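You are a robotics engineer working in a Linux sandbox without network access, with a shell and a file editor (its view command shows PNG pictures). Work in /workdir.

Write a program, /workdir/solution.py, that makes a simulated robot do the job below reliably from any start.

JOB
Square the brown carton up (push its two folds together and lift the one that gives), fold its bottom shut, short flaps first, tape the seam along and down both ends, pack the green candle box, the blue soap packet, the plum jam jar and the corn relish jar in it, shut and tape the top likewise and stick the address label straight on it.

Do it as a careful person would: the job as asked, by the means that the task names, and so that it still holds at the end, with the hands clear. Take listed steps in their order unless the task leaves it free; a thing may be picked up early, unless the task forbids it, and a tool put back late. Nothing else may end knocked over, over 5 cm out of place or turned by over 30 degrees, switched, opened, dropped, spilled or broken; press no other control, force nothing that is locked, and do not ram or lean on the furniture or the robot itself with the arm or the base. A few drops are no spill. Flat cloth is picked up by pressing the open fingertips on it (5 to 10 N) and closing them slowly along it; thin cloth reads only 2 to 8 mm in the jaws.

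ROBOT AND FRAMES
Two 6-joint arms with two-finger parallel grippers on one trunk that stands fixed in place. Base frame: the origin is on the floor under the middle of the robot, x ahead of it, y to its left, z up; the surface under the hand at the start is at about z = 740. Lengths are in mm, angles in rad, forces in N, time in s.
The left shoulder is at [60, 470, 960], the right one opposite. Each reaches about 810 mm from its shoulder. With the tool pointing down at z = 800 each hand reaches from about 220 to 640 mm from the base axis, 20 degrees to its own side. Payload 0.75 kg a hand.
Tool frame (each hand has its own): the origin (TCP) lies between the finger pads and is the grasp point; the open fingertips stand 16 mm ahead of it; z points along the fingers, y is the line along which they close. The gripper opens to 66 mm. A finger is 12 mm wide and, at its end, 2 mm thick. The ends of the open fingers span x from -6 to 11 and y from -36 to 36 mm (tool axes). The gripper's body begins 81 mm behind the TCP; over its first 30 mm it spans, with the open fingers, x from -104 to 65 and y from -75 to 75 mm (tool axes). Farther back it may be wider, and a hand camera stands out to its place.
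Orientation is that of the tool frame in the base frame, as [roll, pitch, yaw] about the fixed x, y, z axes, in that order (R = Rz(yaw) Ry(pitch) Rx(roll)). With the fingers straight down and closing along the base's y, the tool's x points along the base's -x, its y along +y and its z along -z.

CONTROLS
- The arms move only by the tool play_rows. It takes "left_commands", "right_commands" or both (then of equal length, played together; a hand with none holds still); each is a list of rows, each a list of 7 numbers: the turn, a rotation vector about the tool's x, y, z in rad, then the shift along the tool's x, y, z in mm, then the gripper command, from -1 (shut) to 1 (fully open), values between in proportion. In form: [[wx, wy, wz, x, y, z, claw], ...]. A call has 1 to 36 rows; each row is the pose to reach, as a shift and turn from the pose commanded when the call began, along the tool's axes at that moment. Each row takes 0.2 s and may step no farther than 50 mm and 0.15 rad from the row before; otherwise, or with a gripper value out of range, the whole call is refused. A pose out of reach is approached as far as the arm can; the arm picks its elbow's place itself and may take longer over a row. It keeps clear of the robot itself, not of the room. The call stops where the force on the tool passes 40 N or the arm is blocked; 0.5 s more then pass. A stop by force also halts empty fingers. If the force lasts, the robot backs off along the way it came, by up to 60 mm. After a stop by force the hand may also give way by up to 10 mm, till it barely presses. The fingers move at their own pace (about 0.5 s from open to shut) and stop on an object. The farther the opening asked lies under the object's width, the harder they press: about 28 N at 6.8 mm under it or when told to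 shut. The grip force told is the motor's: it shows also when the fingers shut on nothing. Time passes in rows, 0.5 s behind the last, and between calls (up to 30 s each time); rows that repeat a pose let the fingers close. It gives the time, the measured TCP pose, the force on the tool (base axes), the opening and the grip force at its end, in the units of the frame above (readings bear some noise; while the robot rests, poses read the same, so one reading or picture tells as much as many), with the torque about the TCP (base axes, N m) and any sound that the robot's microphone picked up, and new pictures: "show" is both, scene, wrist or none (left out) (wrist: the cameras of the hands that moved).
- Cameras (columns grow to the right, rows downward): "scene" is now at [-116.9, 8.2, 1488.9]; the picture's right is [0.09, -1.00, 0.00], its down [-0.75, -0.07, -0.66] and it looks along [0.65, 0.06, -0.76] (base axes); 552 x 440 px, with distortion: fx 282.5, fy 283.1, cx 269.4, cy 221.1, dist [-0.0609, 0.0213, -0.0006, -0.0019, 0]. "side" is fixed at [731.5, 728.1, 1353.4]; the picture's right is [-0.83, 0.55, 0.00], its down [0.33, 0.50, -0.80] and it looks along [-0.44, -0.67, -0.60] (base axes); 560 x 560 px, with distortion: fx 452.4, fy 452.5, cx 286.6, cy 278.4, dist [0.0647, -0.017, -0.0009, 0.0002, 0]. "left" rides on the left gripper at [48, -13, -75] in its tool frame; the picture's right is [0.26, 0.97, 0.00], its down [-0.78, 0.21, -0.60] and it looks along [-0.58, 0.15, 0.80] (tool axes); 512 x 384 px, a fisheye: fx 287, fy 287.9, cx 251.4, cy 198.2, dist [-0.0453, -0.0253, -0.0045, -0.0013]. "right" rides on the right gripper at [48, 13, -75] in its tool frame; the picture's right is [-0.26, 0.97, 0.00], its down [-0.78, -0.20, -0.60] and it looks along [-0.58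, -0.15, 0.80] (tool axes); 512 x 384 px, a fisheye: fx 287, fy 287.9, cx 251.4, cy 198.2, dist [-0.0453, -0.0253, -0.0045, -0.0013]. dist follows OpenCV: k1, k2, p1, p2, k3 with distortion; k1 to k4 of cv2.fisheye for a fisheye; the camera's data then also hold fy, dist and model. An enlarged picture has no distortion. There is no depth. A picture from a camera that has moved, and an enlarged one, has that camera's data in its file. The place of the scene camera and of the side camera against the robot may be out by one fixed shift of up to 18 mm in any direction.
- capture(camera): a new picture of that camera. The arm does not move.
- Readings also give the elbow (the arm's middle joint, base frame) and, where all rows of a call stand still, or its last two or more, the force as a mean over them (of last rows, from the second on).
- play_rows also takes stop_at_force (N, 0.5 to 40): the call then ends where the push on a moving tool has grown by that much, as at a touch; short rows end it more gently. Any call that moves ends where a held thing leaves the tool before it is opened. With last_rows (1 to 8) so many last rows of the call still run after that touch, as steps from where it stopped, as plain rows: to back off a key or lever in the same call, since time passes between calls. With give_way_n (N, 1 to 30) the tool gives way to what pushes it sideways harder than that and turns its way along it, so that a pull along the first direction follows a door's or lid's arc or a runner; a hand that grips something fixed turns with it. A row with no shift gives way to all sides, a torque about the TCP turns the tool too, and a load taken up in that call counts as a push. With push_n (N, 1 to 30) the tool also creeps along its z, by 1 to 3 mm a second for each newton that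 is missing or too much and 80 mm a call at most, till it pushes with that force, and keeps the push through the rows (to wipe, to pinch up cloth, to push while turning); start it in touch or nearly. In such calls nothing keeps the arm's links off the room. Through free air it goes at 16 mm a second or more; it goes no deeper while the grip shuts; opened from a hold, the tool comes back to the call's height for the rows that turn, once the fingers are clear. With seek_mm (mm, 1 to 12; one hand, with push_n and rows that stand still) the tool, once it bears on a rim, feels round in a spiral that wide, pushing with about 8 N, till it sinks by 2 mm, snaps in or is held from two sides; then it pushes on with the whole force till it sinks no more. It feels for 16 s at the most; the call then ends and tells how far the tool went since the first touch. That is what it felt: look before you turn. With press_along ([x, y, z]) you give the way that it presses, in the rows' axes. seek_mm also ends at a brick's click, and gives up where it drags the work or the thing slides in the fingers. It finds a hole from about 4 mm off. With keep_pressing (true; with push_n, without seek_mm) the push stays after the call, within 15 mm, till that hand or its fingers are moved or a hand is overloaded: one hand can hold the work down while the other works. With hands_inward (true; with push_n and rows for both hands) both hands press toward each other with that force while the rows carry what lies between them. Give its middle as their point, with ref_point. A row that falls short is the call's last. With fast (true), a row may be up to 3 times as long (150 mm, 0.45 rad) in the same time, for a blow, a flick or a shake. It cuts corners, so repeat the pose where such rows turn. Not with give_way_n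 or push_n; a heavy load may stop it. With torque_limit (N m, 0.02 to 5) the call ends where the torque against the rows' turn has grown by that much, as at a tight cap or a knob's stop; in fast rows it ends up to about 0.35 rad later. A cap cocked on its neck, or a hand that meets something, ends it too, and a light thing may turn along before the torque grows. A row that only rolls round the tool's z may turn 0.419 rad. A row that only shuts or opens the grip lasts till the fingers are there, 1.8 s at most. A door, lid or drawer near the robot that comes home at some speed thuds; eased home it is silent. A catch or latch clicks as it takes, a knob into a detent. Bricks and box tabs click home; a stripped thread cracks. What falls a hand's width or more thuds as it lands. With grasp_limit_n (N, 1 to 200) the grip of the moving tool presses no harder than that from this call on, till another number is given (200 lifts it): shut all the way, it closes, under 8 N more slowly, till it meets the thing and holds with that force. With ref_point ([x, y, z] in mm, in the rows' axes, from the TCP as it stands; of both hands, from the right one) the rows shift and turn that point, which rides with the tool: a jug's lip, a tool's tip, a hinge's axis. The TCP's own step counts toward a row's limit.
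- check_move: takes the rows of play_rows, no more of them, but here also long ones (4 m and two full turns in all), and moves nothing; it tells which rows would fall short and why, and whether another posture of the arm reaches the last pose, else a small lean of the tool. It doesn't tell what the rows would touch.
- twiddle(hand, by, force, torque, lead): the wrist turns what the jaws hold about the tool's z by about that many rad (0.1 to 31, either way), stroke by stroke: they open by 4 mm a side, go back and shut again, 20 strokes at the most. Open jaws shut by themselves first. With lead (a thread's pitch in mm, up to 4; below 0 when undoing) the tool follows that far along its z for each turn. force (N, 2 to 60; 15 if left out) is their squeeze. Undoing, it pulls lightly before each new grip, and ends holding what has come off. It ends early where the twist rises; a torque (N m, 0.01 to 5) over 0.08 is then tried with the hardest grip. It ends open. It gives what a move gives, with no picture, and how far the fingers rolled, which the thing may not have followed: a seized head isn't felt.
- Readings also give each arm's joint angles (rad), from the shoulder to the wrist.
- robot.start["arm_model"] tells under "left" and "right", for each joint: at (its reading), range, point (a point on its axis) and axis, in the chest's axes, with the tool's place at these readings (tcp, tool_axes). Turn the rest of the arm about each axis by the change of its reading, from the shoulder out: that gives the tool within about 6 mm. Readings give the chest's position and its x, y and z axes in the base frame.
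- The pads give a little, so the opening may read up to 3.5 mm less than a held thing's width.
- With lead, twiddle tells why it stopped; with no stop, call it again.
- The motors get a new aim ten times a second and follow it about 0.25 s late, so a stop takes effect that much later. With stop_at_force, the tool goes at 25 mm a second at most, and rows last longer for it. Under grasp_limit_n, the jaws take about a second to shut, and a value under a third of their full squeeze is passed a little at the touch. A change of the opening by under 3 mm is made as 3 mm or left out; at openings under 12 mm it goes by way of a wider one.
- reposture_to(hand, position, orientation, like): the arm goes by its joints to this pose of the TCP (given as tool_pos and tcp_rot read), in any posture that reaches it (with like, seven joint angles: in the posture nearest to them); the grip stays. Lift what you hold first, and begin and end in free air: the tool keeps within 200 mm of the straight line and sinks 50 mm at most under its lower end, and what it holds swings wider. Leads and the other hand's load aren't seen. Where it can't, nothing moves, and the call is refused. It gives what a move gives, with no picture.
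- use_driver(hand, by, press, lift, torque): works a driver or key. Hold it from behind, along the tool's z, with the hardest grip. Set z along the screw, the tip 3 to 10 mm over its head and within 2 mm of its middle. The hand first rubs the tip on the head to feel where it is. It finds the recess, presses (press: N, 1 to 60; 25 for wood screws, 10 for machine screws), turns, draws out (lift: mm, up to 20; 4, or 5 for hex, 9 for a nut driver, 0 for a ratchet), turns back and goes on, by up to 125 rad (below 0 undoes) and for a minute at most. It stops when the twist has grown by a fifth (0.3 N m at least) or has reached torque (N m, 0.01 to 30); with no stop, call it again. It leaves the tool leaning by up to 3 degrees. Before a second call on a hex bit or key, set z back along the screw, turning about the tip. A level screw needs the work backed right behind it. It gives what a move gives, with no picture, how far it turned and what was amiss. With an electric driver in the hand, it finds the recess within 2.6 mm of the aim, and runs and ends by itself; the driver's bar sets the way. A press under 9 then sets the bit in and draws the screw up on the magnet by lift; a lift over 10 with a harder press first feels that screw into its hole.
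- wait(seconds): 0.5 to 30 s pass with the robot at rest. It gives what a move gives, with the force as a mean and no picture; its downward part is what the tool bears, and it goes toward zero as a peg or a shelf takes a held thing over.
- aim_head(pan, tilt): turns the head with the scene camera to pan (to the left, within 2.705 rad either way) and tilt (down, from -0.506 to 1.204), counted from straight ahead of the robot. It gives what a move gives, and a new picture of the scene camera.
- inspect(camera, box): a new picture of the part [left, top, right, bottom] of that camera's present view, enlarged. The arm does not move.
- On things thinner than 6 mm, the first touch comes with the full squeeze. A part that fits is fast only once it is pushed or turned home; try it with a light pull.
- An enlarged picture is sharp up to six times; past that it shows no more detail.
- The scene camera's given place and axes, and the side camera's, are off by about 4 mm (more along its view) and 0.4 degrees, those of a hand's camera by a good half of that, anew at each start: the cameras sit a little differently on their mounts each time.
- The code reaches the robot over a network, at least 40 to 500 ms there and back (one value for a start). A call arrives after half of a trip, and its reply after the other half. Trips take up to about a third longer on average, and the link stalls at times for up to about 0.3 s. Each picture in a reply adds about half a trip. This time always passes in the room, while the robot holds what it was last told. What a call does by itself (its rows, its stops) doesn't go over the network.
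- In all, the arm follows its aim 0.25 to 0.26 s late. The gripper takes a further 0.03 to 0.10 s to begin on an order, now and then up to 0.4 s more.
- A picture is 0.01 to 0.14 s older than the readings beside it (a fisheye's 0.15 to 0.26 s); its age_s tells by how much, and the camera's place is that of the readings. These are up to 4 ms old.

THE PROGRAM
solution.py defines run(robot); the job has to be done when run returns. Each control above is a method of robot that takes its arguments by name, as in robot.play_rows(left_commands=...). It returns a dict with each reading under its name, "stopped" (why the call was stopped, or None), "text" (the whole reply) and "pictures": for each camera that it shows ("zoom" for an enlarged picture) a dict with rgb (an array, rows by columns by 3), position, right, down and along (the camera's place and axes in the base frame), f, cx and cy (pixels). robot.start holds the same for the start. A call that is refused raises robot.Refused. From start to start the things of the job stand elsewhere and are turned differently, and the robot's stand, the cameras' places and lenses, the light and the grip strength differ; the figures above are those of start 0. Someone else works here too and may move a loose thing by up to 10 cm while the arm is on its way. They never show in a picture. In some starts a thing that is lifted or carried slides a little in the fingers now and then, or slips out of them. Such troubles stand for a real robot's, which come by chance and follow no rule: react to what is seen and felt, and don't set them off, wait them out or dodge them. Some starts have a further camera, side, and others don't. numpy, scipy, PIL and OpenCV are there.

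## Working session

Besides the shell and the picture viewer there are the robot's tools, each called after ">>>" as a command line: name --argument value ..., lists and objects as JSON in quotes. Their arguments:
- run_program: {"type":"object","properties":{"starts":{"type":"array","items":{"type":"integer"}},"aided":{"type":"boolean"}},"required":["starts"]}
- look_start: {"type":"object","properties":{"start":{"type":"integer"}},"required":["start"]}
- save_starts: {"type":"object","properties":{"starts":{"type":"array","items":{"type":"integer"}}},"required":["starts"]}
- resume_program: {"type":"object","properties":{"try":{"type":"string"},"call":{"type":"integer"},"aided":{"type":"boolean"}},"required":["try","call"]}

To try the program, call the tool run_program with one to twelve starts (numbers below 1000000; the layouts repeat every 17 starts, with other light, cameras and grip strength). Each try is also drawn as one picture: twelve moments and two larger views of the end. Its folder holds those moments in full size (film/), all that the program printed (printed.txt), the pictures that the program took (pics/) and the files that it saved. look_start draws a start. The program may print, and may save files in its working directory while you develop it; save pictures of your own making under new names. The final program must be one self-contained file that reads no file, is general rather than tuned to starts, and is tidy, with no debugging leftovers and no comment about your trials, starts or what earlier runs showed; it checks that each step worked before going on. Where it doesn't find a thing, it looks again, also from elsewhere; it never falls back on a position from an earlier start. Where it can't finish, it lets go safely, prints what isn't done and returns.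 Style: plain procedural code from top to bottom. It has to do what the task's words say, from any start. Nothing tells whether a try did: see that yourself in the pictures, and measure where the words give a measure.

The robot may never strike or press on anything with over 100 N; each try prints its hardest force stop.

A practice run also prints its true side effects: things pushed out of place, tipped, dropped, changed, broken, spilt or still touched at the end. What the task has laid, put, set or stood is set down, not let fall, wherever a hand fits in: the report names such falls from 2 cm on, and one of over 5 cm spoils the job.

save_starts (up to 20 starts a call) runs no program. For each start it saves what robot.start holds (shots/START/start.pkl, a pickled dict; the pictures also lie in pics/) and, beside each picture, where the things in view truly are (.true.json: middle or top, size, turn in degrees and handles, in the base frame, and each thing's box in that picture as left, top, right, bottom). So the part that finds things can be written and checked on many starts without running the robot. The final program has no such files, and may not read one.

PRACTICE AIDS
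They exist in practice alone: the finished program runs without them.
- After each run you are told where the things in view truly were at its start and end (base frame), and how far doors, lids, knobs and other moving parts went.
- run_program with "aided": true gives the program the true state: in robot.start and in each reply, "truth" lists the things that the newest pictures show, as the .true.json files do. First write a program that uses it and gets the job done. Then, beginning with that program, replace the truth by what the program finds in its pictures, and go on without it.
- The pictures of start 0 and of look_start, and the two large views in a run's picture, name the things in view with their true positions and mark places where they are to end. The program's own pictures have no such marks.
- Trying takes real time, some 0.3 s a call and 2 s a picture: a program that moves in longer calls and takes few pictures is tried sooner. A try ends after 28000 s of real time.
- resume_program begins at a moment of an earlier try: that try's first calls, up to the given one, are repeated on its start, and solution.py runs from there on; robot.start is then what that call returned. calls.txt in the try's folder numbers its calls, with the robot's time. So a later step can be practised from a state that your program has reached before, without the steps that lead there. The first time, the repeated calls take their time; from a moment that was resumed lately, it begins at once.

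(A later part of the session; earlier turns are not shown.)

```bash
cd /workdir && cat model.py work1.py
```

```text
# --------------------------------------------------------------- the carton
# Carton axes: u runs along the long walls (away from the right arm), n across them
# (toward the left arm). A point (a, b, c) is counted from the middle of the upper opening.

LONG, SHORT, HIGH, FLAP, CARD = 240.0, 170.0, 101.0, 85.0, 3.5
RIM = {'standing': TABLE + FLAP + HIGH + 1, 'upright': TABLE + HIGH + 2}
GOODS = {'green candle box': (100, 40, 40), 'blue soap packet': (70, 45, 30),
         'plum jam jar': (52, 52, 67), 'corn relish jar': (52, 52, 67)}


def box_axes():
    u = WORLD['box']['u']
    return u, np.cross(Z, u)


def set_box(**changes):
    """Note how the carton is: its state, its middle on the table, u and the walls' angle."""
    box = WORLD.setdefault('box', {})
    box.update(changes)
    box['middle'] = np.r_[box['middle'][:2], TABLE]
    u, n = box_axes()
    length = LONG + SHORT * abs(cosd(box['wall'])) + 2 * CARD
    width = SHORT * sind(box['wall']) + 2 * CARD
    if box['state'] == 'lying':
        size = np.array([length, HIGH + 2 * FLAP, width])
    else:
        folds = np.array(box['folds'])
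        size = np.array([length, width - 2 * FLAP * min(0, *sind(folds)),
                         RIM[box['state']] - TABLE + FLAP * max(0, *cosd(folds))])
    WORLD['blocks']['carton'] = block(box['middle'] + Z * size[2] / 2, size, np.c_[u, n, Z])


def at(a, b, c):
    u, n = box_axes()
    return WORLD['box']['middle'] + a * u + b * n + (RIM[WORLD['box']['state']] - TABLE + c) * Z


def where(point):
    return np.array([*box_axes(), Z]) @ (point - at(0, 0, 0))


def on_long_flap(side, a, r, fold):
    """A point on a long flap's outer face, r from its crease; side=1 is the left arm's side."""
    return at(a, side * (SHORT / 2 + 1 - r * sind(fold) + 2 * cosd(fold)),
              r * cosd(fold) + 2 * sind(fold))


def on_short_flap(end, b, r, fold):
    """A point on a short flap's outer face, r from its crease; end=1 is the far end."""
    return at(end * (LONG / 2 - r * sind(fold) + 2 * cosd(fold)), b,
              r * cosd(fold) + 2 * sind(fold) - 4)


def slanting(azimuth, lean, flip):
    """Fingers down, their tips leaning the way that is turned from u toward n by azimuth."""
    return leaning(turn(Z, azimuth) @ WORLD['box']['u'], lean, flip)


# ------------------------------------------------- squaring and standing up

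STATION_YAW = 35.0


def left_fold(wall, share):
    """Where the left fold is; once the carton is half open, it comes that share of the way to the right one."""
    box = WORLD['box']
    come = share * SHORT * np.diff(np.interp([box['wall'], wall], [48, 88], [0, 1]))[0]
    return box['middle'] + ((LONG + SHORT * cosd(box['wall'])) / 2 - come) * box['u']


def left_fold_keys(walls, share, swing, tilt, offset):
    """The edge of the shut left fingertips is at the left fold, which stays on the table."""
    u, n = box_axes()
    keys = []
    for wall in walls:
        point = left_fold(wall, share) + u + offset * n + np.interp(wall, [40, 52, 88], [5, 8.5, 11]) * Z
        R = turn(u, -tilt) @ turn(Z, swing) @ leaning(-u, max(19, wall - 56))
        keys.append((point - R @ [11, 0, 16], R, 0))
    return keys


def right_fold_keys(walls, share, offset, flip):
    """The outer right fingertip sits in the groove of the right fold and leads it along its arc.

    From square on, the inner fingertip presses on top and the outer one lies behind the wall.
    """
    u, n = box_axes()

    def key(wall, radius, inward, up, lean, opening, finger):
        along = inward - LONG - 1 - radius * cosd(wall)
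        point = left_fold(wall, share) + along * u + offset * n + (4.5 + radius * sind(wall) + up) * Z
        return tips_at(point, axes(u * sind(lean) - Z * cosd(lean), flip * u), opening, finger * flip)

    keys = []
    for wall in walls:
        if wall <= 88:
            keys.append(key(wall, SHORT - np.interp(wall, [30, 80], [0, 6]), 0, 0,
                            np.interp(wall, [20, 60], [15, 12]), 54, -1))
        elif wall <= 91:
            keys.append(key(88, SHORT, 55, -3, 25 * (wall == 91), 54 if wall == 89 else OPEN, 1))
        else:
            keys.append(key(wall, SHORT, 55 - 28 * np.tan(np.radians(wall - 90)), -3, 25, OPEN, 1))
    return keys


def fold_path(hand, walls, way):
    """From above the table beside the fold, then along its arc."""
    keys = (left_fold_keys if hand == 'left' else right_fold_keys)(np.maximum(walls, WORLD['box']['wall']), *way)
    out = 12 * SIDE[hand] * box_axes()[0]
    return [shifted(keys[0], out + 50 * Z), shifted(keys[0], out + 8 * Z), *keys,
            shifted(keys[-1], out + 10 * Z), shifted(keys[-1], 2 * out + 45 * Z)]


def fold_ways():
    """How each hand is best turned to its fold, and how the two share the way."""
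    def best(hand, ways, walls):
        return ways[choose(hand, [fold_path(hand, walls, way) for way in ways])[0]]

    walls = [2, 8, 30, 60, 88, 91, 128]
    offset = best('right', [(0.4, offset, flip) for offset in (0, 20, -20, 35) for flip in (1, -1)], walls)[1]
    left = best('left', [(share, swing, tilt, across) for swing in (0, -20, 20) for tilt in (0, 20, 35)
                         for share in (0.8, 0.4, 0) for across in (0, 35, -25) if abs(across - offset) < 50],
                [2, 30, 55, 70, 88])
    return {'left': left, 'right': best('right', [(left[0], offset, flip) for flip in (1, -1)], walls)}


def press_folds(force):
    for hand in HANDS:
        ARM[hand]['force'] = -force * SIDE[hand] * WORLD['box']['u']


def span():
    return np.linalg.norm(pose('left')[0] - pose('right')[0])


def leave_folds():
    u = WORLD['box']['u']
    ease(*HANDS)
    play({h: [shifted(aim(h), 14 * SIDE[h] * u + up * Z) for up in (4, 50)] for h in HANDS}, step=12)
    look_at_carton()


def free_carton():
    """Two fingertips slide the flat carton out from under the robot's stand and away from the feeder."""
    def options():
        keys = [tips_at(WORLD['box']['middle'] - a * u + 10 * Z, leaning(heading(yaw), 0, flip), 50)
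                for a in (70, 110, 30) for yaw in (50, 90, 10) for flip in (-1, 1)]
        return [[shifted(k, 50 * Z), shifted(k, 9 * Z), k, shifted(k, way), shifted(k, way + 50 * Z)] for k in keys]

    for _ in range(4):
        u, n = box_axes()
        ahead = 205 - WORLD['box']['middle'][0] + (LONG + SHORT) / 2 * abs(u[0]) + (HIGH / 2 + FLAP) * abs(n[0])
        aside = 12 - room_along('right', fold_path('right', [2, 8, 30], fold_ways()['right']), 'feeder')
        if max(ahead, aside) < 10:
            return
        way = (ahead > 0) * (ahead + 10) * X + (aside > 0) * (aside + 20) * u
        log('   option: drag', way)
        keys = approach({'right': options}, look_at_carton)['right']
        move('right', keys[1], step=20)
        feel({'right': -Z}, 30)
        bear('right', 11)
        nudge('right', way, step=7)
        note('dragged')
        ease('right')
        move('right', keys[-1])
        set_box(middle=WORLD['box']['middle'] + way)
        look_at_carton()


def lift_fold(ways, walls, height):
    """The left fingertips stand on the table; the right one pushes the carton against them and lifts.

    If the carton opens, this returns each hand's keys for the angles in walls, put right by what was felt.
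    """
    keys = approach({h: lambda h=h: [fold_path(h, walls[h], ways[h])] for h in HANDS}, look_at_carton)
    u = WORLD['box']['u']
    play({h: k[1:2] for h, k in keys.items()}, step=20)
    if not feel({h: -Z for h in HANDS}, 39):
        raise Trouble('the hands do not feel the table')
    level = pose('right')[0][2] + height
    log('touch', *[(pose(h)[0] - keys[h][2][0])[2].round(1) for h in HANDS])
    for along in (0, 7, 7):
        nudge('right', along * u + np.clip(level - pose('right')[0][2], -2, 2 if along else height) * Z, step=5)
    if not feel({'right': u}, 36):
        return None
    for force in (10, 20):
        press_folds(force)
        play({h: [aim(h)] for h in HANDS})
    note(f"squeezed at {pose('right')[0][2] - level + height:.1f}")
    keys = {h: [shifted(key, aim(h)[0] - k[2][0]) for key in k[2:]] for h, k in keys.items()}
    before = span()
    move('right', *keys['right'][1:3], step=8)
    press_folds(13)
    play({'left': [aim('left')], 'right': keys['right'][3:7]}, step=12)
    note(f'lifted {span() - before:.1f}'); peek()
    if -26 < span() - before < -6 and lag('left', Z) > -5 and (push('right', u) > 4 or DRY):
        return keys
    ease(*HANDS)
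    play({'left': [aim('left')], 'right': keys['right'][5::-1]}, step=12)
    return None


def catch_fold(ways, walls):
    """Take both folds of a carton that has sunk back half way."""
    keys = approach({h: lambda h=h: [fold_path(h, walls[h], ways[h])] for h in HANDS}, look_at_carton)
    play({h: k[1:2] for h, k in keys.items()}, step=20)
    feel({'left': -Z}, 39)
    keys['left'] = [shifted(key, (pose('left')[0] - keys['left'][2][0] + 4) * Z) for key in keys['left']]
    play({h: k[2:3] for h, k in keys.items()}, step=6)
    press_folds(8)
    play({h: k[2:9] for h, k in keys.items()}, step=12)
    return {h: k[2:] for h, k in keys.items()}


def square_up():
    """Push the folds together and lift the right one; bend the walls past square to set them."""
    rise = [2, *range(8, 89, 4)]
    walls = {'left': rise, 'right': [*rise, 89, 90, 90, 91, *range(92, 129, 4), *range(124, 99, -4)]}
    for height in (9, 10.5, 7.5, 12, 6, 9):
        ways = fold_ways()
        keys = lift_fold(ways, walls, height) if WORLD['box']['wall'] < 8 else catch_fold(ways, walls)
        if keys:
            break
        leave_folds()
    else:
        raise Trouble('no fold gives')
    square, u = len(rise), WORLD['box']['u']
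    for force, first, last in ((10, 7, 12), (6, 12, 17), (3, 17, square)):
        press_folds(force)
        play({h: k[first:last] for h, k in keys.items()}, step=14)
        note('arc')
    ease('right')
    move('right', keys['right'][square], step=8, bend=4)
    bear('right', 9)
    move('right', *keys['right'][square + 1:square + 6], step=8, bend=4)
    bear('right', 14)
    note('caged'); peek()
    set_box(middle=left_fold(88, ways['left'][0]) - (LONG / 2 - 12 + SHORT / 2 * cosd(112)) * u, wall=112)
    ease('left')
    move('left', *keys['left'][-2:])
    park('left')
    for first in (square + 6, square + 10):
        move('right', *keys['right'][first:first + 4], step=12)
        bear('right', 12)
        note('bent'); peek()
    move('right', *keys['right'][square + 14:-2], step=12)
    look_at_carton(walls=(0, -20, 20, -45, -70))
    if WORLD['box']['wall'] < 80:
        raise Trouble('the carton did not open')


def upper_wall():
    """The middle of the lying carton's upper wall."""
    box = WORLD['box']
    return (box['middle'] - SHORT / 2 * cosd(box['wall']) * box['u']
            + (SHORT * sind(box['wall']) + 1.5 * CARD) * Z)


def carrying_keys(slant, offset, delay, flip):
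    """Pinch the upper bottom flap, then carry the carton, bottom up, to the station."""
    u, n = box_axes()
    start, goal = upper_wall(), WORLD['station']

    def key(wall, M, bent, opening):
        flap, normal = M @ [0, cosd(bent), sind(bent)], M @ [0, -sind(bent), cosd(bent)]
        point = wall + M @ [offset, HIGH / 2, 0] + (FLAP - 17) * flap
        return point, axes(M[:, 0] * sind(slant) - flap * cosd(slant), flip * normal), opening

    lying = np.c_[u, n, Z]
    pinch = key(start, lying, 22, OPEN)
    keys = [shifted(pinch, -55 * pinch[1][:, 2] - 20 * Z), shifted(pinch, -10 * Z), shifted(pinch, 0, 0)]
    for t, height in ((0, 125), (0.05, 175), (0.15, 190), (0.3, 200), (0.5, 200), (0.75, 190), (1, 170), (1, 134)):
        M = turn(Z, (STATION_YAW - yaw_of(u)) * t**delay) @ turn(u, 90 * t) @ lying
        middle = (start + (goal - start) * t) * [1, 1, 0] + (TABLE + height) * Z
        keys.append(key(middle + M @ [-20 * t, 0, SHORT / 2], M, 22 + 4 * min(1, 2 * t), 0))
    return keys + [shifted(keys[-1], 0, OPEN), shifted(keys[-1], -55 * keys[-1][1][:, 2], OPEN)]


def stand_up():
    """The left hand keeps the carton open while the right one takes it and stands it up."""
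    def holding():
        point = upper_wall() + 55 * WORLD['box']['u']
        keys = [tips_at(point, slanting(azimuth, lean, flip), 0) for azimuth in (180, 210, 240)
                for lean in (25, 40) for flip in (1, -1)]
        return [[shifted(k, 45 * Z), shifted(k, -3 * Z), shifted(k, 60 * Z)] for k in keys]

    held = approach({'left': holding}, look_at_carton, ('carton',))['left']
    ARM['left']['force'] = -5 * Z
    move('left', held[1], step=12)
    note('left holds')
    ease('right')
    nudge('right', 45 * Z - 15 * WORLD['box']['u'], step=12)
    look_at_carton(walls=(0, -25, -60))
    if WORLD['box']['wall'] > 125:
        nudge('left', SHORT * (sind(122) - sind(WORLD['box']['wall'])) * Z, step=6)
        look_at_carton(walls=(0, -25, -60))
    if WORLD['box']['wall'] < 75:
        raise Trouble('the carton fell shut again')
    ways = [(slant, offset, delay, flip) for slant in (35, 45, 25) for offset in (0, -35)
            for delay in (1, 0.5, 2) for flip in (1, -1)]
    keys = approach({'right': lambda: [carrying_keys(*way) for way in ways]}, look_at_carton)['right']
    move('right', keys[1], step=15)
    move('right', keys[2], keys[2], keys[2], step=5)
    note('pinched')
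    if not 1 < gap('right') < 7:
        raise Trouble('the flap is not between the fingers')
    ease('left')
    move('left', held[2], step=20)
    park('left')
    WORLD['doubts'].append({'state': 'standing', 'middle': WORLD['station'], 'u': heading(STATION_YAW), 'wall': 82})
    move('right', *keys[3:-3], step=22)
    if gap('right') < 1:
        raise Trouble('the carton slipped out of the fingers')
    move('right', keys[-3], step=8)
    jaws('right', OPEN)
    move('right', keys[-1], step=15)
    set_box(**WORLD['doubts'][-1])
    look_at_carton(walls=(0, -15, 12))


def open_carton():
    if WORLD['box']['state'] == 'lying':
        WORLD['doubts'] = [{'state': 'lying', 'u': WORLD['box']['u'], 'wall': wall} for wall in (2.2, 25, 45, 115)]
        clear_goods()
        if WORLD['box']['wall'] < 8:
            free_carton()
            clear_goods()
        if WORLD['box']['wall'] < 84:
            square_up()
        stand_up()


# --------------------------------------------------------- folding the flaps

def front_wall():
    """The middle of the front wall's upper crease, also while the carton is askew."""
    wall = WORLD['box']['wall']
    return at((SHORT / 2 + 2) * cosd(wall), (SHORT / 2 + 2) * sind(wall), 0)


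def draw_into_place(yaw):
    """Pinch the front flap from above and draw the carton to the station."""
    def keys(tilt, lean, flip):
        def key(crease, u, opening, tilt):
            R = turn(u, -tilt) @ axes(-Z * cosd(lean) - u * sind(lean), flip * np.cross(Z, u))
            return tips_at(crease + 40 * u + tilt / 2 * np.cross(Z, u) + 61 * Z, R, opening)

        place = WORLD['station'] + (SHORT / 2 + 2) * heading(yaw + 90) + (at(0, 0, -1)[2] - TABLE) * Z
        pinch = key(front_wall(), WORLD['box']['u'], OPEN, tilt)
        return [shifted(pinch, 50 * Z), pinch, shifted(pinch, 0, 0), key(place, heading(yaw), 0, 0)]

    way = approach({'left': lambda: [keys(tilt, lean, flip) for tilt in (0, 15) for lean in (0, 10, 20)
                                     for flip in (1, -1)]}, look_at_carton)['left']
    move('left', way[1], step=15)
    jaws('left', 0)
    if not 1 < gap('left') < 7:
        raise Trouble('the front flap is not between the fingers')
    move('left', way[3], step=12)
    set_box(middle=WORLD['station'] - SHORT / 2 * cosd(WORLD['box']['wall']) * heading(yaw), u=heading(yaw))


def release_flap():
    jaws('left', OPEN)
    nudge('left', 60 * Z)


def turn_for_taping():
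    """Turn the carton so far that the left arm can bear the gun at the far end, and its handle passes the leaflet."""
    for yaw in range(34 if WORLD['box']['state'] == 'standing' else 42, 49, 2):
        handle = WORLD['station'] + np.outer([330, 380, 435], heading(yaw)) + (at(0, 0, -10)[2] - TABLE) * Z
        if distance_to_block(handle, WORLD['blocks']['leaflet']).min() > 42:
            break
    log('   option: yaw', yaw)
    for slack in (13, 18, 24):
        lack = yaw + 1.5 - yaw_of(WORLD['box']['u'])
        if abs(lack) < 3.5 and np.linalg.norm(WORLD['box']['middle'] - WORLD['station']) < slack:
            return
        draw_into_place(yaw + 1.5 + np.clip(lack / 2, -2, 3))
        release_flap()
        look_at_carton()


def squaring_keys(lean):
    """Push the near flap beside the pinched wall: the carton comes square and the flap folds in."""
    u, n = box_axes()

    def key(wall, inward, height, opening, across):
        back = -u * cosd(wall) - n * sind(wall)
        out = np.cross(back, Z)
        point = front_wall() - (LONG / 2 + 2) * u + across * back + (2 - inward) * out + (height - 2) * Z
        return tips_at(point, leaning(-out, lean, -1), opening)

    wall = min(WORLD['box']['wall'], 90)
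    steps = ((0, 66, 3, 60, 53), (15, 66, 5, 60, 53), (30, 64, 6, 54, 56), (45, 60, 6, 44, 61),
             (60, 56, 5, 28, 68), (75, 52, 4, 16, 78), (90, 48, 2, 0, 80), (105, 46, 0, 0, 80))
    return [key(wall - 8, -25, 64, 60, 53), key(wall, 0, 64, 60, 53)] + [
        key(90, r * sind(fold) + more, r * cosd(fold), opening, across)
        for fold, r, more, opening, across in steps]


def creasing_keys(end, first, last, roll, flip):
    """Astride an end wall, one finger folds the short flap in and squeezes it against the wall.

    Bent that far, the flap springs back only to level.
    """
    u, n = box_axes()
    R = axes(-(Z * cosd(roll) + n * sind(roll)) * cosd(24) - end * u * sind(24), flip * end * u)
    steps = ((0, 66, 66), (25, 62, 66), (45, 56, 66), (70, 50, 66), (90, 48, 66), (110, 48, 66),
             (125, 47, 58), (140, 44, 44), (155, 40, 26), (165, 38, 15), (170, 38, 8))
    keys = [tips_at(on_short_flap(end, 0, r, fold), R, opening, -flip)
            for fold, r, opening in steps if first <= fold <= last]
    way_out = [k for k in keys[:0:-1]] + [shifted(keys[1], 55 * Z - 15 * end * u)]
    return [shifted(keys[0], 20 * end * u + 8 * Z)] + keys + way_out


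def crease(hand, end, first, last=170):
    keys = approach({hand: lambda: [creasing_keys(end, first, last, roll, flip)
                                    for roll in (0, 10, 20, 30, -10) for flip in (1, -1)]},
                    look_at_carton)[hand]
    half = len(keys) // 2 + 1
    move(hand, *keys[1:half], step=6)
    note('creased')
    move(hand, *keys[half:], step=10)


def fold_bottom_short_flaps():
    draw_into_place(STATION_YAW)
    for _ in range(3):
        look_at_carton(walls=(0, -15, 15))
        keys = approach({'right': lambda: [squaring_keys(lean) for lean in (55, 50)]}, look_at_carton)['right']
        move('right', *keys[1:], step=6)
        settle('right')
        set_box(middle=WORLD['station'], wall=88, folds=[0, 0, 0, 95])
        look_at_carton()
        if abs(WORLD['box']['wall'] - 90) < 7:
            break
        move('right', *keys[::-1], step=12)
        set_box(folds=[0, 0, 0, 15])
    else:
        raise Trouble('the carton does not come square')
    R = aim('right')[1]
    move('right', tips_at(on_short_flap(-1, 0, 48, 80), R, 0), tips_at(on_short_flap(-1, 0, 52, 50), R, 10),
         tips_at(at(-128, 0, 48), R, 40), tips_at(at(-140, 0, 10), R, 56), tips_at(at(-136, 0, -22), R, 56),
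         tips_at(at(-127, 0, -22), R, 56), step=14)
    release_flap()
    set_box(folds=[0, 0, 0, 50])
    crease('left', 1, 0)
    set_box(folds=[0, 92, 0, 50])
    withdraw('right', 30)
    crease('right', -1, 25)
    set_box(folds=[0, 92, 0, 92])
    look_at_carton()


def long_flap_keys(side, a, first, R):
    keys = [tips_at(on_long_flap(side, a, 60, fold), R, 0) for fold in range(first, 91, 15)]
    return [shifted(keys[0], (25 - first) * side * box_axes()[1]), *keys, shifted(keys[-1], -5 * Z)]


def front_flap_options(first):
    return [long_flap_keys(1, 88, first, slanting(azimuth, lean, flip))
            for azimuth in (-90, -110) for lean in (40, 46) for flip in (1, -1)]


def back_flap_keys(first):
    """The shut fingers fold the back flap; in five more keys one of them reaches over the seam."""
    R = slanting(40, 43, 1)
    point, raised = on_long_flap(-1, 80, 60, 90) - 6 * Z, turn(turn(Z, 40) @ box_axes()[0], 12) @ R
    return [*long_flap_keys(-1, 80, first, R), *[tips_at(point, raised, w, 1) for w in (0, 22, 44, OPEN)],
            tips_at(point - 4 * Z, R, OPEN, 1)]


def hold_seam(keys):
    """The right hand takes over both long flaps, which frees the left one."""
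    set_box(folds=[88, 92, 88, 92])
    WORLD['doubts'] = [{'folds': [50, 92, back, 92]} for back in (50, -40)]
    note('folded'); peek()
    move('right', *keys, step=7, bend=4)
    bear('right', 9)
    note('holding')
    n = box_axes()[1]
    move('left', shifted(aim('left'), 20 * n + 40 * Z), shifted(aim('left'), 100 * n + 100 * Z))
    if likeliest(look_at_carton(), [{}, *WORLD['doubts']]) or lag('right', -Z) > 32:
        raise Trouble('the long flaps are not held shut')


def fold_long_flaps():
    first = -45 if min(WORLD['box']['folds']) < 0 else 0
    keys = approach({'left': lambda: front_flap_options(first), 'right': lambda: [back_flap_keys(first)]}, look_at_carton)
    play({'left': keys['left'][1:], 'right': keys['right'][1:-5]}, step=7)
    hold_seam(keys['right'][-5:])
```

```bash
cd /workdir && cat work2.py work3.py
```

```text
# ------------------------------------------------------------------- taping
# Gun axes: x runs from the handle to the nose, y toward the roll, z up while it lies.

ROLLER = np.array([141, -50.5, 0])
GRIP = np.array([-55, -17, -4.0])
HELD = (turn(Y, 14) @ np.diag([1.0, -1, -1])).T  # the gun's axes in those of the tool
RAISINGS = [(toward, draw) for toward in (-119, -102) for draw in (0.7, 0.3)]
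GUN_BALLS = np.array([(141, -50, -14, 14), (141, -50, 14, 14), (110, -35, 0, 30), (32, 8, 0, 58),
                      (-35, -15, -5, 26), (-90, -17, 0, 16), (-140, -17, 0, 16)], float)
GUN_HULL = np.array([centre + radius * heading(yaw) + z * Z for yaw in range(0, 360, 15)
                     for centre, radius, zs in ((ROLLER, 12, (-28, 26)), ([32, 8, 0], 54, (-24, 24))) for z in zs]
                    + [(-35, -35, -29), (-35, 10, -29)])


def gun_axes(yaw, dip, roll):
    return turn(Z, yaw) @ turn(Y, dip) @ turn(X, roll)


def gun_key(roller, G):
    """The key that brings the held gun's roller to a point and its axes to G."""
    offset, held = WORLD['hold']
    R = G @ held.T
    return roller - R @ offset, R, 0


def taping_key(a, b, c, dip, twist=0):
    """The gun leans against the way the wrist gives; it also gives in the jaws like a spring, which twist winds up."""
    u, n = box_axes()
    position, R, opening = gun_key(at(a, b, c), turn(u, 2) @ gun_axes(yaw_of(-u), dip, 90))
    return position, turn(-n, twist) @ R, opening


def raising_keys(toward, draw):
    """The gun is too heavy to lift lying flat, so it is turned upright with its nose on the table.

    Where it lies far out or points outward, the hand is canted to reach it.
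    """
    centre, yaw = WORLD['things']['red tape gun']
    lying = gun_axes(yaw, 0, 0)
    reach = np.linalg.norm((centre + lying @ GRIP - shoulder('left'))[:2])
    cant = np.clip(max((reach - 525) / 3.6, (yaw + 76) / 3), 0, 22)
    keys = []
    for dip, roll, share, height in ((0, cant, 0, -cant / 3), (10, 1.5 * cant, 0, 0), (25, 10 + 1.3 * cant, 0, 0),
                                     (42, 28 + cant, 0.15, 0), (60, 42 + cant / 2, 0.4, 0), (74, 60, 0.7, 35),
                                     (80, 90, 1, 90)):
        G = gun_axes(yaw + share * (toward - yaw), dip, roll)
        nose = centre + lying @ (ROLLER + draw * (1 - cosd(dip)) * (GRIP - ROLLER))
        nose[2] = TABLE + height - ((GUN_HULL - ROLLER) @ G.T)[:, 2].min()
        keys.append(gun_key(nose, G))
    return keys + [shifted(keys[-1], 30 * Z), gun_key(nose + 110 * Z, gun_axes(-130, 82, 90))]


def grip(name, options, width, skip=('arm',)):
    """Shut the left jaws on a thing by the best of the lists of keys, whose second key is the grip."""
    for _ in range(4):
        keys = approach({'left': options}, lambda: look_from_hand(name), (*skip, name))['left']
        try:
            move('left', keys[1], step=15)
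            if lag('left', -Z) < 8:
                jaws('left', 0)
            if aim('left')[2] == 0 and abs(gap('left') - width) < 7:
                WORLD['held'] = name, keys
                return keys
        except Trouble as trouble:
            print(trouble)
        move('left', shifted(aim('left'), 0, OPEN), shifted(aim('left'), 0, OPEN), keys[0])
        park('left')
        look_at_goods()
    raise Trouble(f'the {name} cannot be gripped')


def take_gun():
    WORLD['hold'] = HELD @ (ROLLER - GRIP), HELD

    def options():
        taping = [taping_key(0, 150, 60, 85), taping_key(-160, 0, 0, 92), taping_key(150, 0, -35, 0)]
        return [[shifted(up[0], 60 * Z, 54), shifted(up[0], 0, 54), *up, *taping]
                for up in (raising_keys(*way) for way in RAISINGS)]

    keys = grip('red tape gun', options, 22, ('carton', 'arm'))
    ARM['left']['load'] = np.c_[(GUN_BALLS[:, :3] - GRIP) @ HELD.T, GUN_BALLS[:, 3]]
    del WORLD['blocks']['red tape gun']
    WORLD.setdefault('gun home', WORLD['things']['red tape gun'])
    move('left', *keys[3:9], step=15, bend=4.5)
    move('left', *keys[9:11], step=25, bend=4.5)
    note('gun up')


def look_at_held_gun():
    """See how the gun hangs in the hand, where it can slip and swing; say how well it matches."""
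    (position, R), (offset, held) = pose('left'), WORLD['hold']
    parts = [*LOOKS['red tape gun'][0][:2], slab((32, -50, -24), (125, -40, 24))]
    if gap('left') < 12:
        raise Trouble('the tape gun is not in the hand')

    def model(x):
        return [position + (x[:3] + (part - GRIP) @ (spin(x[3:]) @ HELD).T) @ R.T for part in parts]

    def fit_from(guess):
        return fit(picture, signs, model, guess, [5, 4, 6, 3, 8, 3], (40, 30, 20, 12, 8, 5, 4, 4))

    picture = zoom(position + R @ (offset - held @ ROLLER), 210)
    signs = evidence(picture, LOOKS['red tape gun'][2](picture))
    last = np.r_[offset - held @ (ROLLER - GRIP), np.degrees(rotvec(held @ HELD.T))]
    x, _, match = fit_from(last - np.clip(last / 2, -5, 5))
    if match < 0.36:
        x, _, match = max((fit_from([slide, 0, 0, 0, swing, 0]) for slide in (0, 25, 50) for swing in (-40, -20, 0, 20)),
                          key=lambda found: found[2])
    held = spin(x[3:]) @ HELD
    saw_held(x, match, held)
    if match > 0.36:
        WORLD['hold'] = x[:3] + held @ (ROLLER - GRIP), held
    return match


def roll(*places, step=8):
    keys = [taping_key(*place) for place in places]
    check('left', keys)
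    LINK['heard'] = ''
    move('left', *keys, step=step, bend=4.5)
    log('   roller', where(pose('left')[0] + pose('left')[1] @ WORLD['hold'][0]).round(), 'lag', [round(lag('left', d)) for d in (*box_axes(), Z)], 'F', [round(push('left', d)) for d in (*box_axes(), Z)], round(gap('left'),1), LINK['heard'][-40:])
    return LINK['heard']


def aim_gun(*place):
    """Bring the roller to a place in free air, and put right how the gun is seen to hang there."""
    for _ in range(3):
        move('left', taping_key(*place), step=15, bend=4.5)
        settle('left')
        before = WORLD['hold']
        if look_at_held_gun() < 0.15:
            raise Trouble('the tape gun hangs askew')
        if np.linalg.norm(WORLD['hold'][0] - before[0]) < 4 and angle_between(WORLD['hold'][1], before[1]) < 3:
            return


def on_seam(a, c):
    return a, 8, c, np.interp(a, [-112, -80, 119], [84, 82, 78])


def press_roller(a):
    """Step the roller down onto the seam until it bears with 8 N; return the height that it is aimed at."""
    look_at_carton()
    aim_gun(*on_seam(a, 26))
    least = lag('left', -Z)
    for c in range(22, -46, -4):
        roll(on_seam(a, c))
        least = min(least, lag('left', -Z))
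        if lag('left', -Z) - least > 8 * give('left', Z) or (DRY and c < -8):
            return c
    raise Trouble('the roller felt nothing')


def tab_end():
    """The top's tape ends above where the bottom's comes up."""
    return -55 if WORLD['box']['state'] == 'standing' else -39


def tape_near_end():
    """Start the tape low on the near wall; the right hand keeps the carton from sliding.

    Tape that sticks is heard to rip off the roll; where it is not, the roller presses harder.
    """
    roll((40, 170, 50, 85), (-120, 120, 50, 90), (-165, 20, 25, 90), step=25)
    bear('right', 21)
    for twist in (17, 21, 24):
        aim_gun(-165, 3, -20, 87)
        roll((-158, 3, tab_end(), 87), (-140, 3, tab_end(), 87))
        if 'rip' in roll((-127, 3, tab_end(), 87, twist), (-127, 3, -27, 87, twist), step=4) or DRY:
            break
    roll((-127, 3, -5, 87, twist), (-128, 3, 7, 87), (-116, 5, 24, 86), step=4)


def tape_along():
    """The roller and the first stretch of tape hold the flaps, so the right hand can make way."""
    c = press_roller(-112)
    roll(on_seam(-92, c))
    ease('right')
    u, n = box_axes()
    move('right', *[shifted(aim('right'), way) for way in (30 * Z + 10 * u, 45 * Z + 45 * u, 60 * Z + 45 * u - 150 * n)])
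    for a in np.linspace(-50, 116, 5):
        if 'rip' not in roll(on_seam(a, c)) and not DRY:
            roll(on_seam(a, 26))
            c = press_roller(a - 60)
            roll(on_seam(a, c))


def tape_far_end():
    """Dab the tape over the far edge, roll it down and tip the blade against it."""
    def stop_keys(R):
        return [tips_at(at(a, 0, c), R, OPEN) for a, c in ((-165, 20), (-140, -22), (-122, -22))]

    look_at_carton()
    keys = approach({'right': lambda: [stop_keys(slanting(0, lean, flip)) for lean in (50, 40, 30) for flip in (-1, 1)]},
                    look_at_carton)['right']
    move('right', *keys[1:], step=10)
    roll((119, 0, 30, 70), step=12)
    u = WORLD['box']['u']
    for force in (7.5, 9, 10.5):
        roll((155, 0, 35, 35), (150, 0, 24, 0), step=12)
        look_at_held_gun()
        aim_gun(152, 0, 6, 0)
        free = lag('left', -u)
        for c in range(-2, -31, -7):
            roll((152, 0, c, 0), (152, 0, c, 0), (118, 0, c, 0), step=5)
            pressed = lag('left', -u) - free
            deep = 118 - np.clip(1.3 * (force * give('left', u) - pressed), 0, 14) * (pressed > 5)
            roll((deep, 0, c, 0), step=4)
            if c + lag('left', -Z) < -2 and lag('left', -u) - free > 5 + (118 - deep) / 5 or (DRY and c < -5):
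                break
        low = tab_end() - np.clip(lag('left', -Z), 2, 8)
        if 'rip' in roll((deep, 0, low, 0), step=4) or force > 10 or DRY:
            break
        roll((deep + 25, 0, tab_end(), 30), (165, 0, tab_end(), 50), (160, 0, 30, 50))
    roll((deep + 16, 0, tab_end() + 4, 30), (deep + 16, 0, tab_end() + 4, 62, -8), step=5)
    roll((170, 0, tab_end(), 60), (165, 30, 50, 70), step=15)
    withdraw('right', 60)


def lowering_keys():
    """With its nose on the table, the gun swings back in the jaws to how it was taken."""
    offset, held = WORLD['hold']
    WORLD['hold'] = offset + (HELD - held) @ (ROLLER - GRIP), HELD
    options = [[aim('left'), *raising_keys(*way)[::-1]] for way in RAISINGS]
    return options[choose('left', options, ('carton', 'arm', 'leaflet'), held=True)[0]]


def put_gun_back():
    """A gun that lay at the end of the arm's reach is laid down a little nearer."""
    centre, yaw = WORLD['gun home']
    out = (centre - shoulder('left')) * [1, 1, 0]
    centre = centre - unit(out) * np.clip(np.linalg.norm(out) - 550, 5, 22)
    WORLD['things']['red tape gun'] = centre, yaw
    move('left', lowering_keys()[1], step=25, bend=4.5)
    settle('left')
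    look_at_held_gun()
    keys = lowering_keys()
    move('left', *keys[1:3], step=25, bend=4.5)
    move('left', *keys[3:], step=12, bend=4.5)
    set_thing('red tape gun', [*centre[:2], yaw])
    let_go(54)
    nudge('left', 80 * Z)


def tape_lies(picture, places):
    """Tape is redder than the card to either side of it, and less yellow where it glares; places are (a, c)."""
    def excess(colour):
        on, beside = (np.median(sample(picture[colour], project(picture, np.array(
            [[at(a, b, c) for b in across] for a, c in places]))), 1) for across in (range(-14, 15, 4), (-60, -45, 45, 60)))
        return on - beside

    signs = excess('red') - np.minimum(excess('yellow'), 0) / 3
    log('   tape', (100 * signs).round())
    return signs.min() > 0.035


def seam_taped():
    """The head looks at the seam and the near end, the left hand at the far end."""
    u, n = box_axes()
    tab = np.array([(LONG / 2 + CARD, c) for c in (-10, -21, -32)])
    views = viewing_postures('left', at(LONG / 2, 0, -20), -u - 0.7 * n - 0.8 * Z, 0.15, 220)
    travel('left', min(views, key=lambda q: np.abs(q - ARM['left']['q']).sum()), OPEN)
    far_end = glance('left')
    park(*HANDS)
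    return (tape_lies(look_at_carton(), [*tab * [-1, 1], *[(a, 1) for a in np.linspace(-108, 108, 16)]])
            & tape_lies(far_end, tab))


def tape_seam():
    take_gun()
    tape_near_end()
    tape_along()
    tape_far_end()
    WORLD['taped'] = WORLD['box']['state']
    put_gun_back()


# --------------------------------------------------- turning over and packing

FLOOR = 2 * CARD + TABLE - RIM['upright']
# Where each good goes: a, b, height over the floor, its tilt as it is let go, the hand's pitch.
PLACES = {'green candle box': (38, -56, 0, 20, 0), 'blue soap packet': (38, -55, 40, 16, 0),
          'plum jam jar': (68, 16, 0, 0, 12), 'corn relish jar': (0, 16, 0, 0, -15)}


def flipping_keys(hand, aside, yaw, way, lead, swing, flip):
    """Two fingertips on one long wall roll the carton over; shut tips (way=0) are its pivot.

    The tips hold on card only where they meet it nearly square.
    """
    start, first = WORLD['box']['middle'], yaw_of(WORLD['box']['u'])
    keys = []
    for share, angle, height in ((0, 0, 110), (0, 0, 145), (1, 0, 165), (1, 12, 175), (1, 28, 188), (1, 50, 190),
                                 (1, 70, 186), (1, 90, 178), (1, 110, 170), (1, 130, 163), (1, 150, 150),
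                                 (1, 168, 128), (1, 183, 104), (1, 183, 72)):
        out = heading(first + share * (yaw - first) + 90 * SIDE[hand])
        point = start + share * (WORLD['station'] + aside * Y - start) + (SHORT / 2 + 3) * out + height * Z
        roll = way * (angle + lead)
        along, slant = turn(out, roll) @ np.cross(out, Z), 12 * cosd(roll) + swing * sind(roll)
        slant += 6 * cosd(roll) * (height < 100)
        keys.append(tips_at(point, axes(-turn(along, slant) @ out, flip * along), OPEN * abs(way)))
    return [shifted(keys[0], SIDE[hand] * out * box_axes()[1]) for out in (35, 8)] + keys


def turning_keys(side, swing, flip):
    R, way = slanting(swing - 90 * side, 50, flip), 85 * np.radians(yaw_of(WORLD['box']['u']) - STATION_YAW + 2)
    return [tips_at(at(85 * side, side * (SHORT / 2 + 9 + b), c), R, 0)
            for b, c in ((30, 20), (15, -22), (-way, -22), (25, -10))]


def turn_back():
    """Push the long walls near opposite ends, until the right hand can meet its wall square."""
    keys = approach({h: lambda h=h: [turning_keys(SIDE[h], swing, flip) for swing in (0, -20) for flip in (1, -1)]
                     for h in HANDS}, look_at_carton)
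    play({h: k[1:] for h, k in keys.items()}, step=7)
    set_box(u=heading(STATION_YAW))
    look_at_carton()


def turn_over():
    def options(hand, *place):
        ways = [(way, lead, swing) for lead in (15, 32) for swing in (6, -6) for way in (1, -1)]
        return [flipping_keys(hand, *place, *way, flip) for way in (ways if hand == 'right' else [(0, 0, 0)])
                for flip in (1, -1)]

    plan = max([(aside, yaw) for aside in (0, 25, 50) for yaw in (24, 12, 0)],
               key=lambda plan: sum(rate(h, options(h, *plan))[0] for h in HANDS))
    log('   option', plan)
    keys = approach({h: lambda h=h: options(h, *plan) for h in HANDS}, look_at_carton)
    n = box_axes()[1]
    inward = {h: -SIDE[h] * n for h in HANDS}
    play({h: k[1:2] for h, k in keys.items()}, step=15)
    before = {h: lag(h, inward[h]) for h in HANDS}
    for _ in range(8):
        play({h: [shifted(aim(h), 4 * inward[h])] for h in HANDS})
        if sum(lag(h, inward[h]) - before[h] for h in HANDS) > 7 or DRY:
            break
    else:
        raise Trouble('the carton is not between the hands')
    fix = {h: n * ((pose(h)[0] - k[2][0]) @ n) for h, k in keys.items()}
    for h in HANDS:
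        ARM[h]['force'] = 8 * inward[h]
    play({h: [shifted(k[2], fix[h])] * 2 for h, k in keys.items()})
    log(fix); note('clamped')
    for a, b in ((3, 4), (4, 10), (10, 16)):
        across = unit((keys['left'][b - 1][0] - keys['right'][b - 1][0]) * [1, 1, 0])
        for h in HANDS:
            inward[h] = -SIDE[h] * across
            ARM[h]['force'] = 8 * inward[h]
        play({h: [shifted(key, fix[h]) for key in k[a:b]] for h, k in keys.items()}, step=8, bend=5)
        note(f'key {b}'); peek()
    ease(*HANDS)
    play({h: [shifted(aim(h), -12 * inward[h]), shifted(aim(h), -45 * inward[h] + 30 * Z)] for h in HANDS}, step=8)
    set_box(state='upright', folds=[0, 0, 0, 0], wall=180 - WORLD['box']['wall'],
            middle=WORLD['station'] + plan[0] * Y, u=heading(plan[1]))
    look_at_carton()


def spreading_keys(side, swing, flip):
    """The shut fingers lay a long flap outward from inside; it springs half way back."""
    R = slanting(swing - 90 * side, 30, flip)
    keys = [tips_at(on_long_flap(side, 0, 62, fold) - side * box_axes()[1] * 9 * cosd(fold), R, 0)
            for fold in (22, 10, 0, -15, -30, -45, -60, -75, -82)]
    return [shifted(keys[0], 70 * Z), *keys, shifted(keys[-1], 110 * Z)]


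def spread_flaps():
    keys = approach({h: lambda h=h: [spreading_keys(SIDE[h], swing, flip) for swing in (0, 25, -25) for flip in (1, -1)]
                     for h in HANDS}, look_at_carton, ('carton',))
    play({h: k[1:-1] for h, k in keys.items()}, step=9)
    note('spread'); peek()
    play({h: k[-1:] for h, k in keys.items()}, step=14)
    set_box(folds=[-40, 0, -40, 0])
    look_at_carton()
    park('right')


def grip_on(name, yaw, pitch):
    """The key that has a good between the open jaws, with the camera's side toward yaw."""
    centre, height = WORLD['things'][name][0], GOODS[name][2]
    return tips_at(centre + (height / 2 - 11 - height / 5) * Z, leaning(heading(yaw), pitch), OPEN)


def grips_on(name, pitch):
    yaws = range(0, 360, 30) if 'jar' in name else WORLD['things'][name][1] + np.array([0, 180])
    return [grip_on(name, yaw, pitch) for yaw in yaws]


def take(name, options):
    keys = grip(name, options, GOODS[name][1])
    position, R, _ = keys[1]
    centre, half, turned = WORLD['blocks'].pop(name)
    ARM['left']['load'] = np.array([[*R.T @ (centre + s * (half[0] - half[1]) * turned[:, 0] - position),
                                     np.hypot(half[1], half[2])] for s in (1, -1)])
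    return keys


def let_go(opening):
    ARM['left']['load'] = WORLD['held'] = None
    jaws('left', opening)


def room_at(name, point, low_keys):
    """How far a good at this point is from the carton's station and from the left hand at these keys."""
    half, turned = np.array(GOODS[name]) / 2, turn(Z, WORLD['things'][name][1])
    balls = hand_balls(0)
    station = block(WORLD['station'] + 10 * Y, [LONG + 80, SHORT + 80, 400], turn(Z, STATION_YAW))
    return min(distance_to_block(point, station) - half[0],
               *[(distance_to_block(p + balls[:, :3] @ R.T, (point, half, turned)) - balls[:, 3]).min()
                 for p, R, _ in low_keys])


def free_place(name, low_keys):
    """The nearest place out of the way among the other things, and how high a good is lifted to it."""
    start, radius = WORLD['things'][name][0], np.hypot(*GOODS[name][:2]) / 2 - 8 * ('jar' in name)
    front = min(WORLD['things'][good][0][0] for good in GOODS)
    gun = WORLD['things']['red tape gun'][0]
    found = []
    for x in np.arange(max(front, 240), gun[0], 15):
        for y in np.arange(start[1], gun[1] + 160, 15):
            place = np.array([x, y, start[2]])
            room = np.min([distance_to_block(np.linspace(start, place, 12), other) - radius
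                           for key, other in WORLD['blocks'].items() if key != name], 0)
            lift = 7 if room.min() >= min(12, room[0]) else 85
            cost = (np.linalg.norm(place - start) + lift + 20 * max(0, 35 - room_at(name, place, low_keys))
                    + 20 * max(0, 35 - room[-1]))
            found.append((cost, place, lift))
    return min(found, key=lambda f: f[0])[1:]


def clear_goods():
    """Set those goods aside that stand where the carton is made up."""
    low_keys = [flipping_keys('left', 15, yaw, 0, 0, 0, 1)[-1] for yaw in (24, 34)]
    if WORLD['box']['wall'] < 60:
        low_keys += fold_path('left', [2], fold_ways()['left'])[1:3]
    for name in sorted(GOODS, key=lambda name: -WORLD['things'][name][0][1]):
        if room_at(name, WORLD['things'][name][0], low_keys) > 8:
            continue

        def options():
            place, lift = free_place(name, low_keys)
            way = place - WORLD['things'][name][0]
            return [[shifted(k, 70 * Z), k, shifted(k, lift * Z, 0), (k[0] + way + lift * Z, turn(Z, swing) @ k[1], 0),
                     (k[0] + way, turn(Z, swing) @ k[1], 0)]
                    for swing in (0, 50) for pitch in (0, 12, -12) for k in grips_on(name, pitch)]

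        keys = take(name, options)
        centre, yaw = WORLD['things'][name]
        place = centre + keys[-1][0] - keys[1][0]
        log('   option: slide', name, centre[:2], place[:2], (keys[2][0] - keys[1][0])[2], [round(room_at(name, p, low_keys)) for p in (centre, place)])
        move('left', *keys[2:], step=12)
        let_go(OPEN)
        set_thing(name, [*place[:2], yaw + angle_between(keys[1][1], keys[-1][1])])
        nudge('left', 80 * Z)


def packing_keys(name, offset):
    """Boxes go in tilted, so that the hand keeps off the back flap."""
    a, b, c, tilt, pitch = PLACES[name]
    u = WORLD['box']['u']
    keys = []
    for inward, up, least in ((1, 185, 20), (1, 110, 10), (0.5, 50, 0), (0.3, 6, 0), (0, 0, 0)):
        R = turn(u, -max(tilt, least)) @ leaning(u, pitch)
        rise = GOODS[name][2] / 2 * cosd(tilt) + GOODS[name][1] / 2 * sind(tilt) + 4
        keys.append((at(a, b + inward * 1.6 * tilt, FLOOR + c + rise + up) + R @ offset, R, 0))
    return keys


def pack(name):
    keys = take(name, lambda: [[shifted(k, 70 * Z), k, shifted(k, 110 * Z, 0)]
                               for k in grips_on(name, PLACES[name][4])])
    note('gripped')
    offset = keys[1][1].T @ (keys[1][0] - WORLD['things'][name][0])
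    move('left', keys[2], step=20)
    keys = approach({'left': lambda: [packing_keys(name, offset)]}, look_at_carton)['left']
    try:
        move('left', *keys[1:3], step=16)
        settle('left')
        move('left', *keys[3:], step=7)
    except Trouble as trouble:
        print(f'{name}: {trouble}')
    note('placed'); peek()
    if (pose('left')[0] - keys[-1][0])[2] > (14 if gap('left') > 20 else 60):
        raise Trouble(f'the {name} has not gone into its place')
    let_go(min(OPEN, GOODS[name][1] + 14))
    withdraw('left', 35, step=10)
    move('left', *[shifted(k, 0, aim('left')[2]) for k in keys[1::-1]], step=20)
    see_goods()
```

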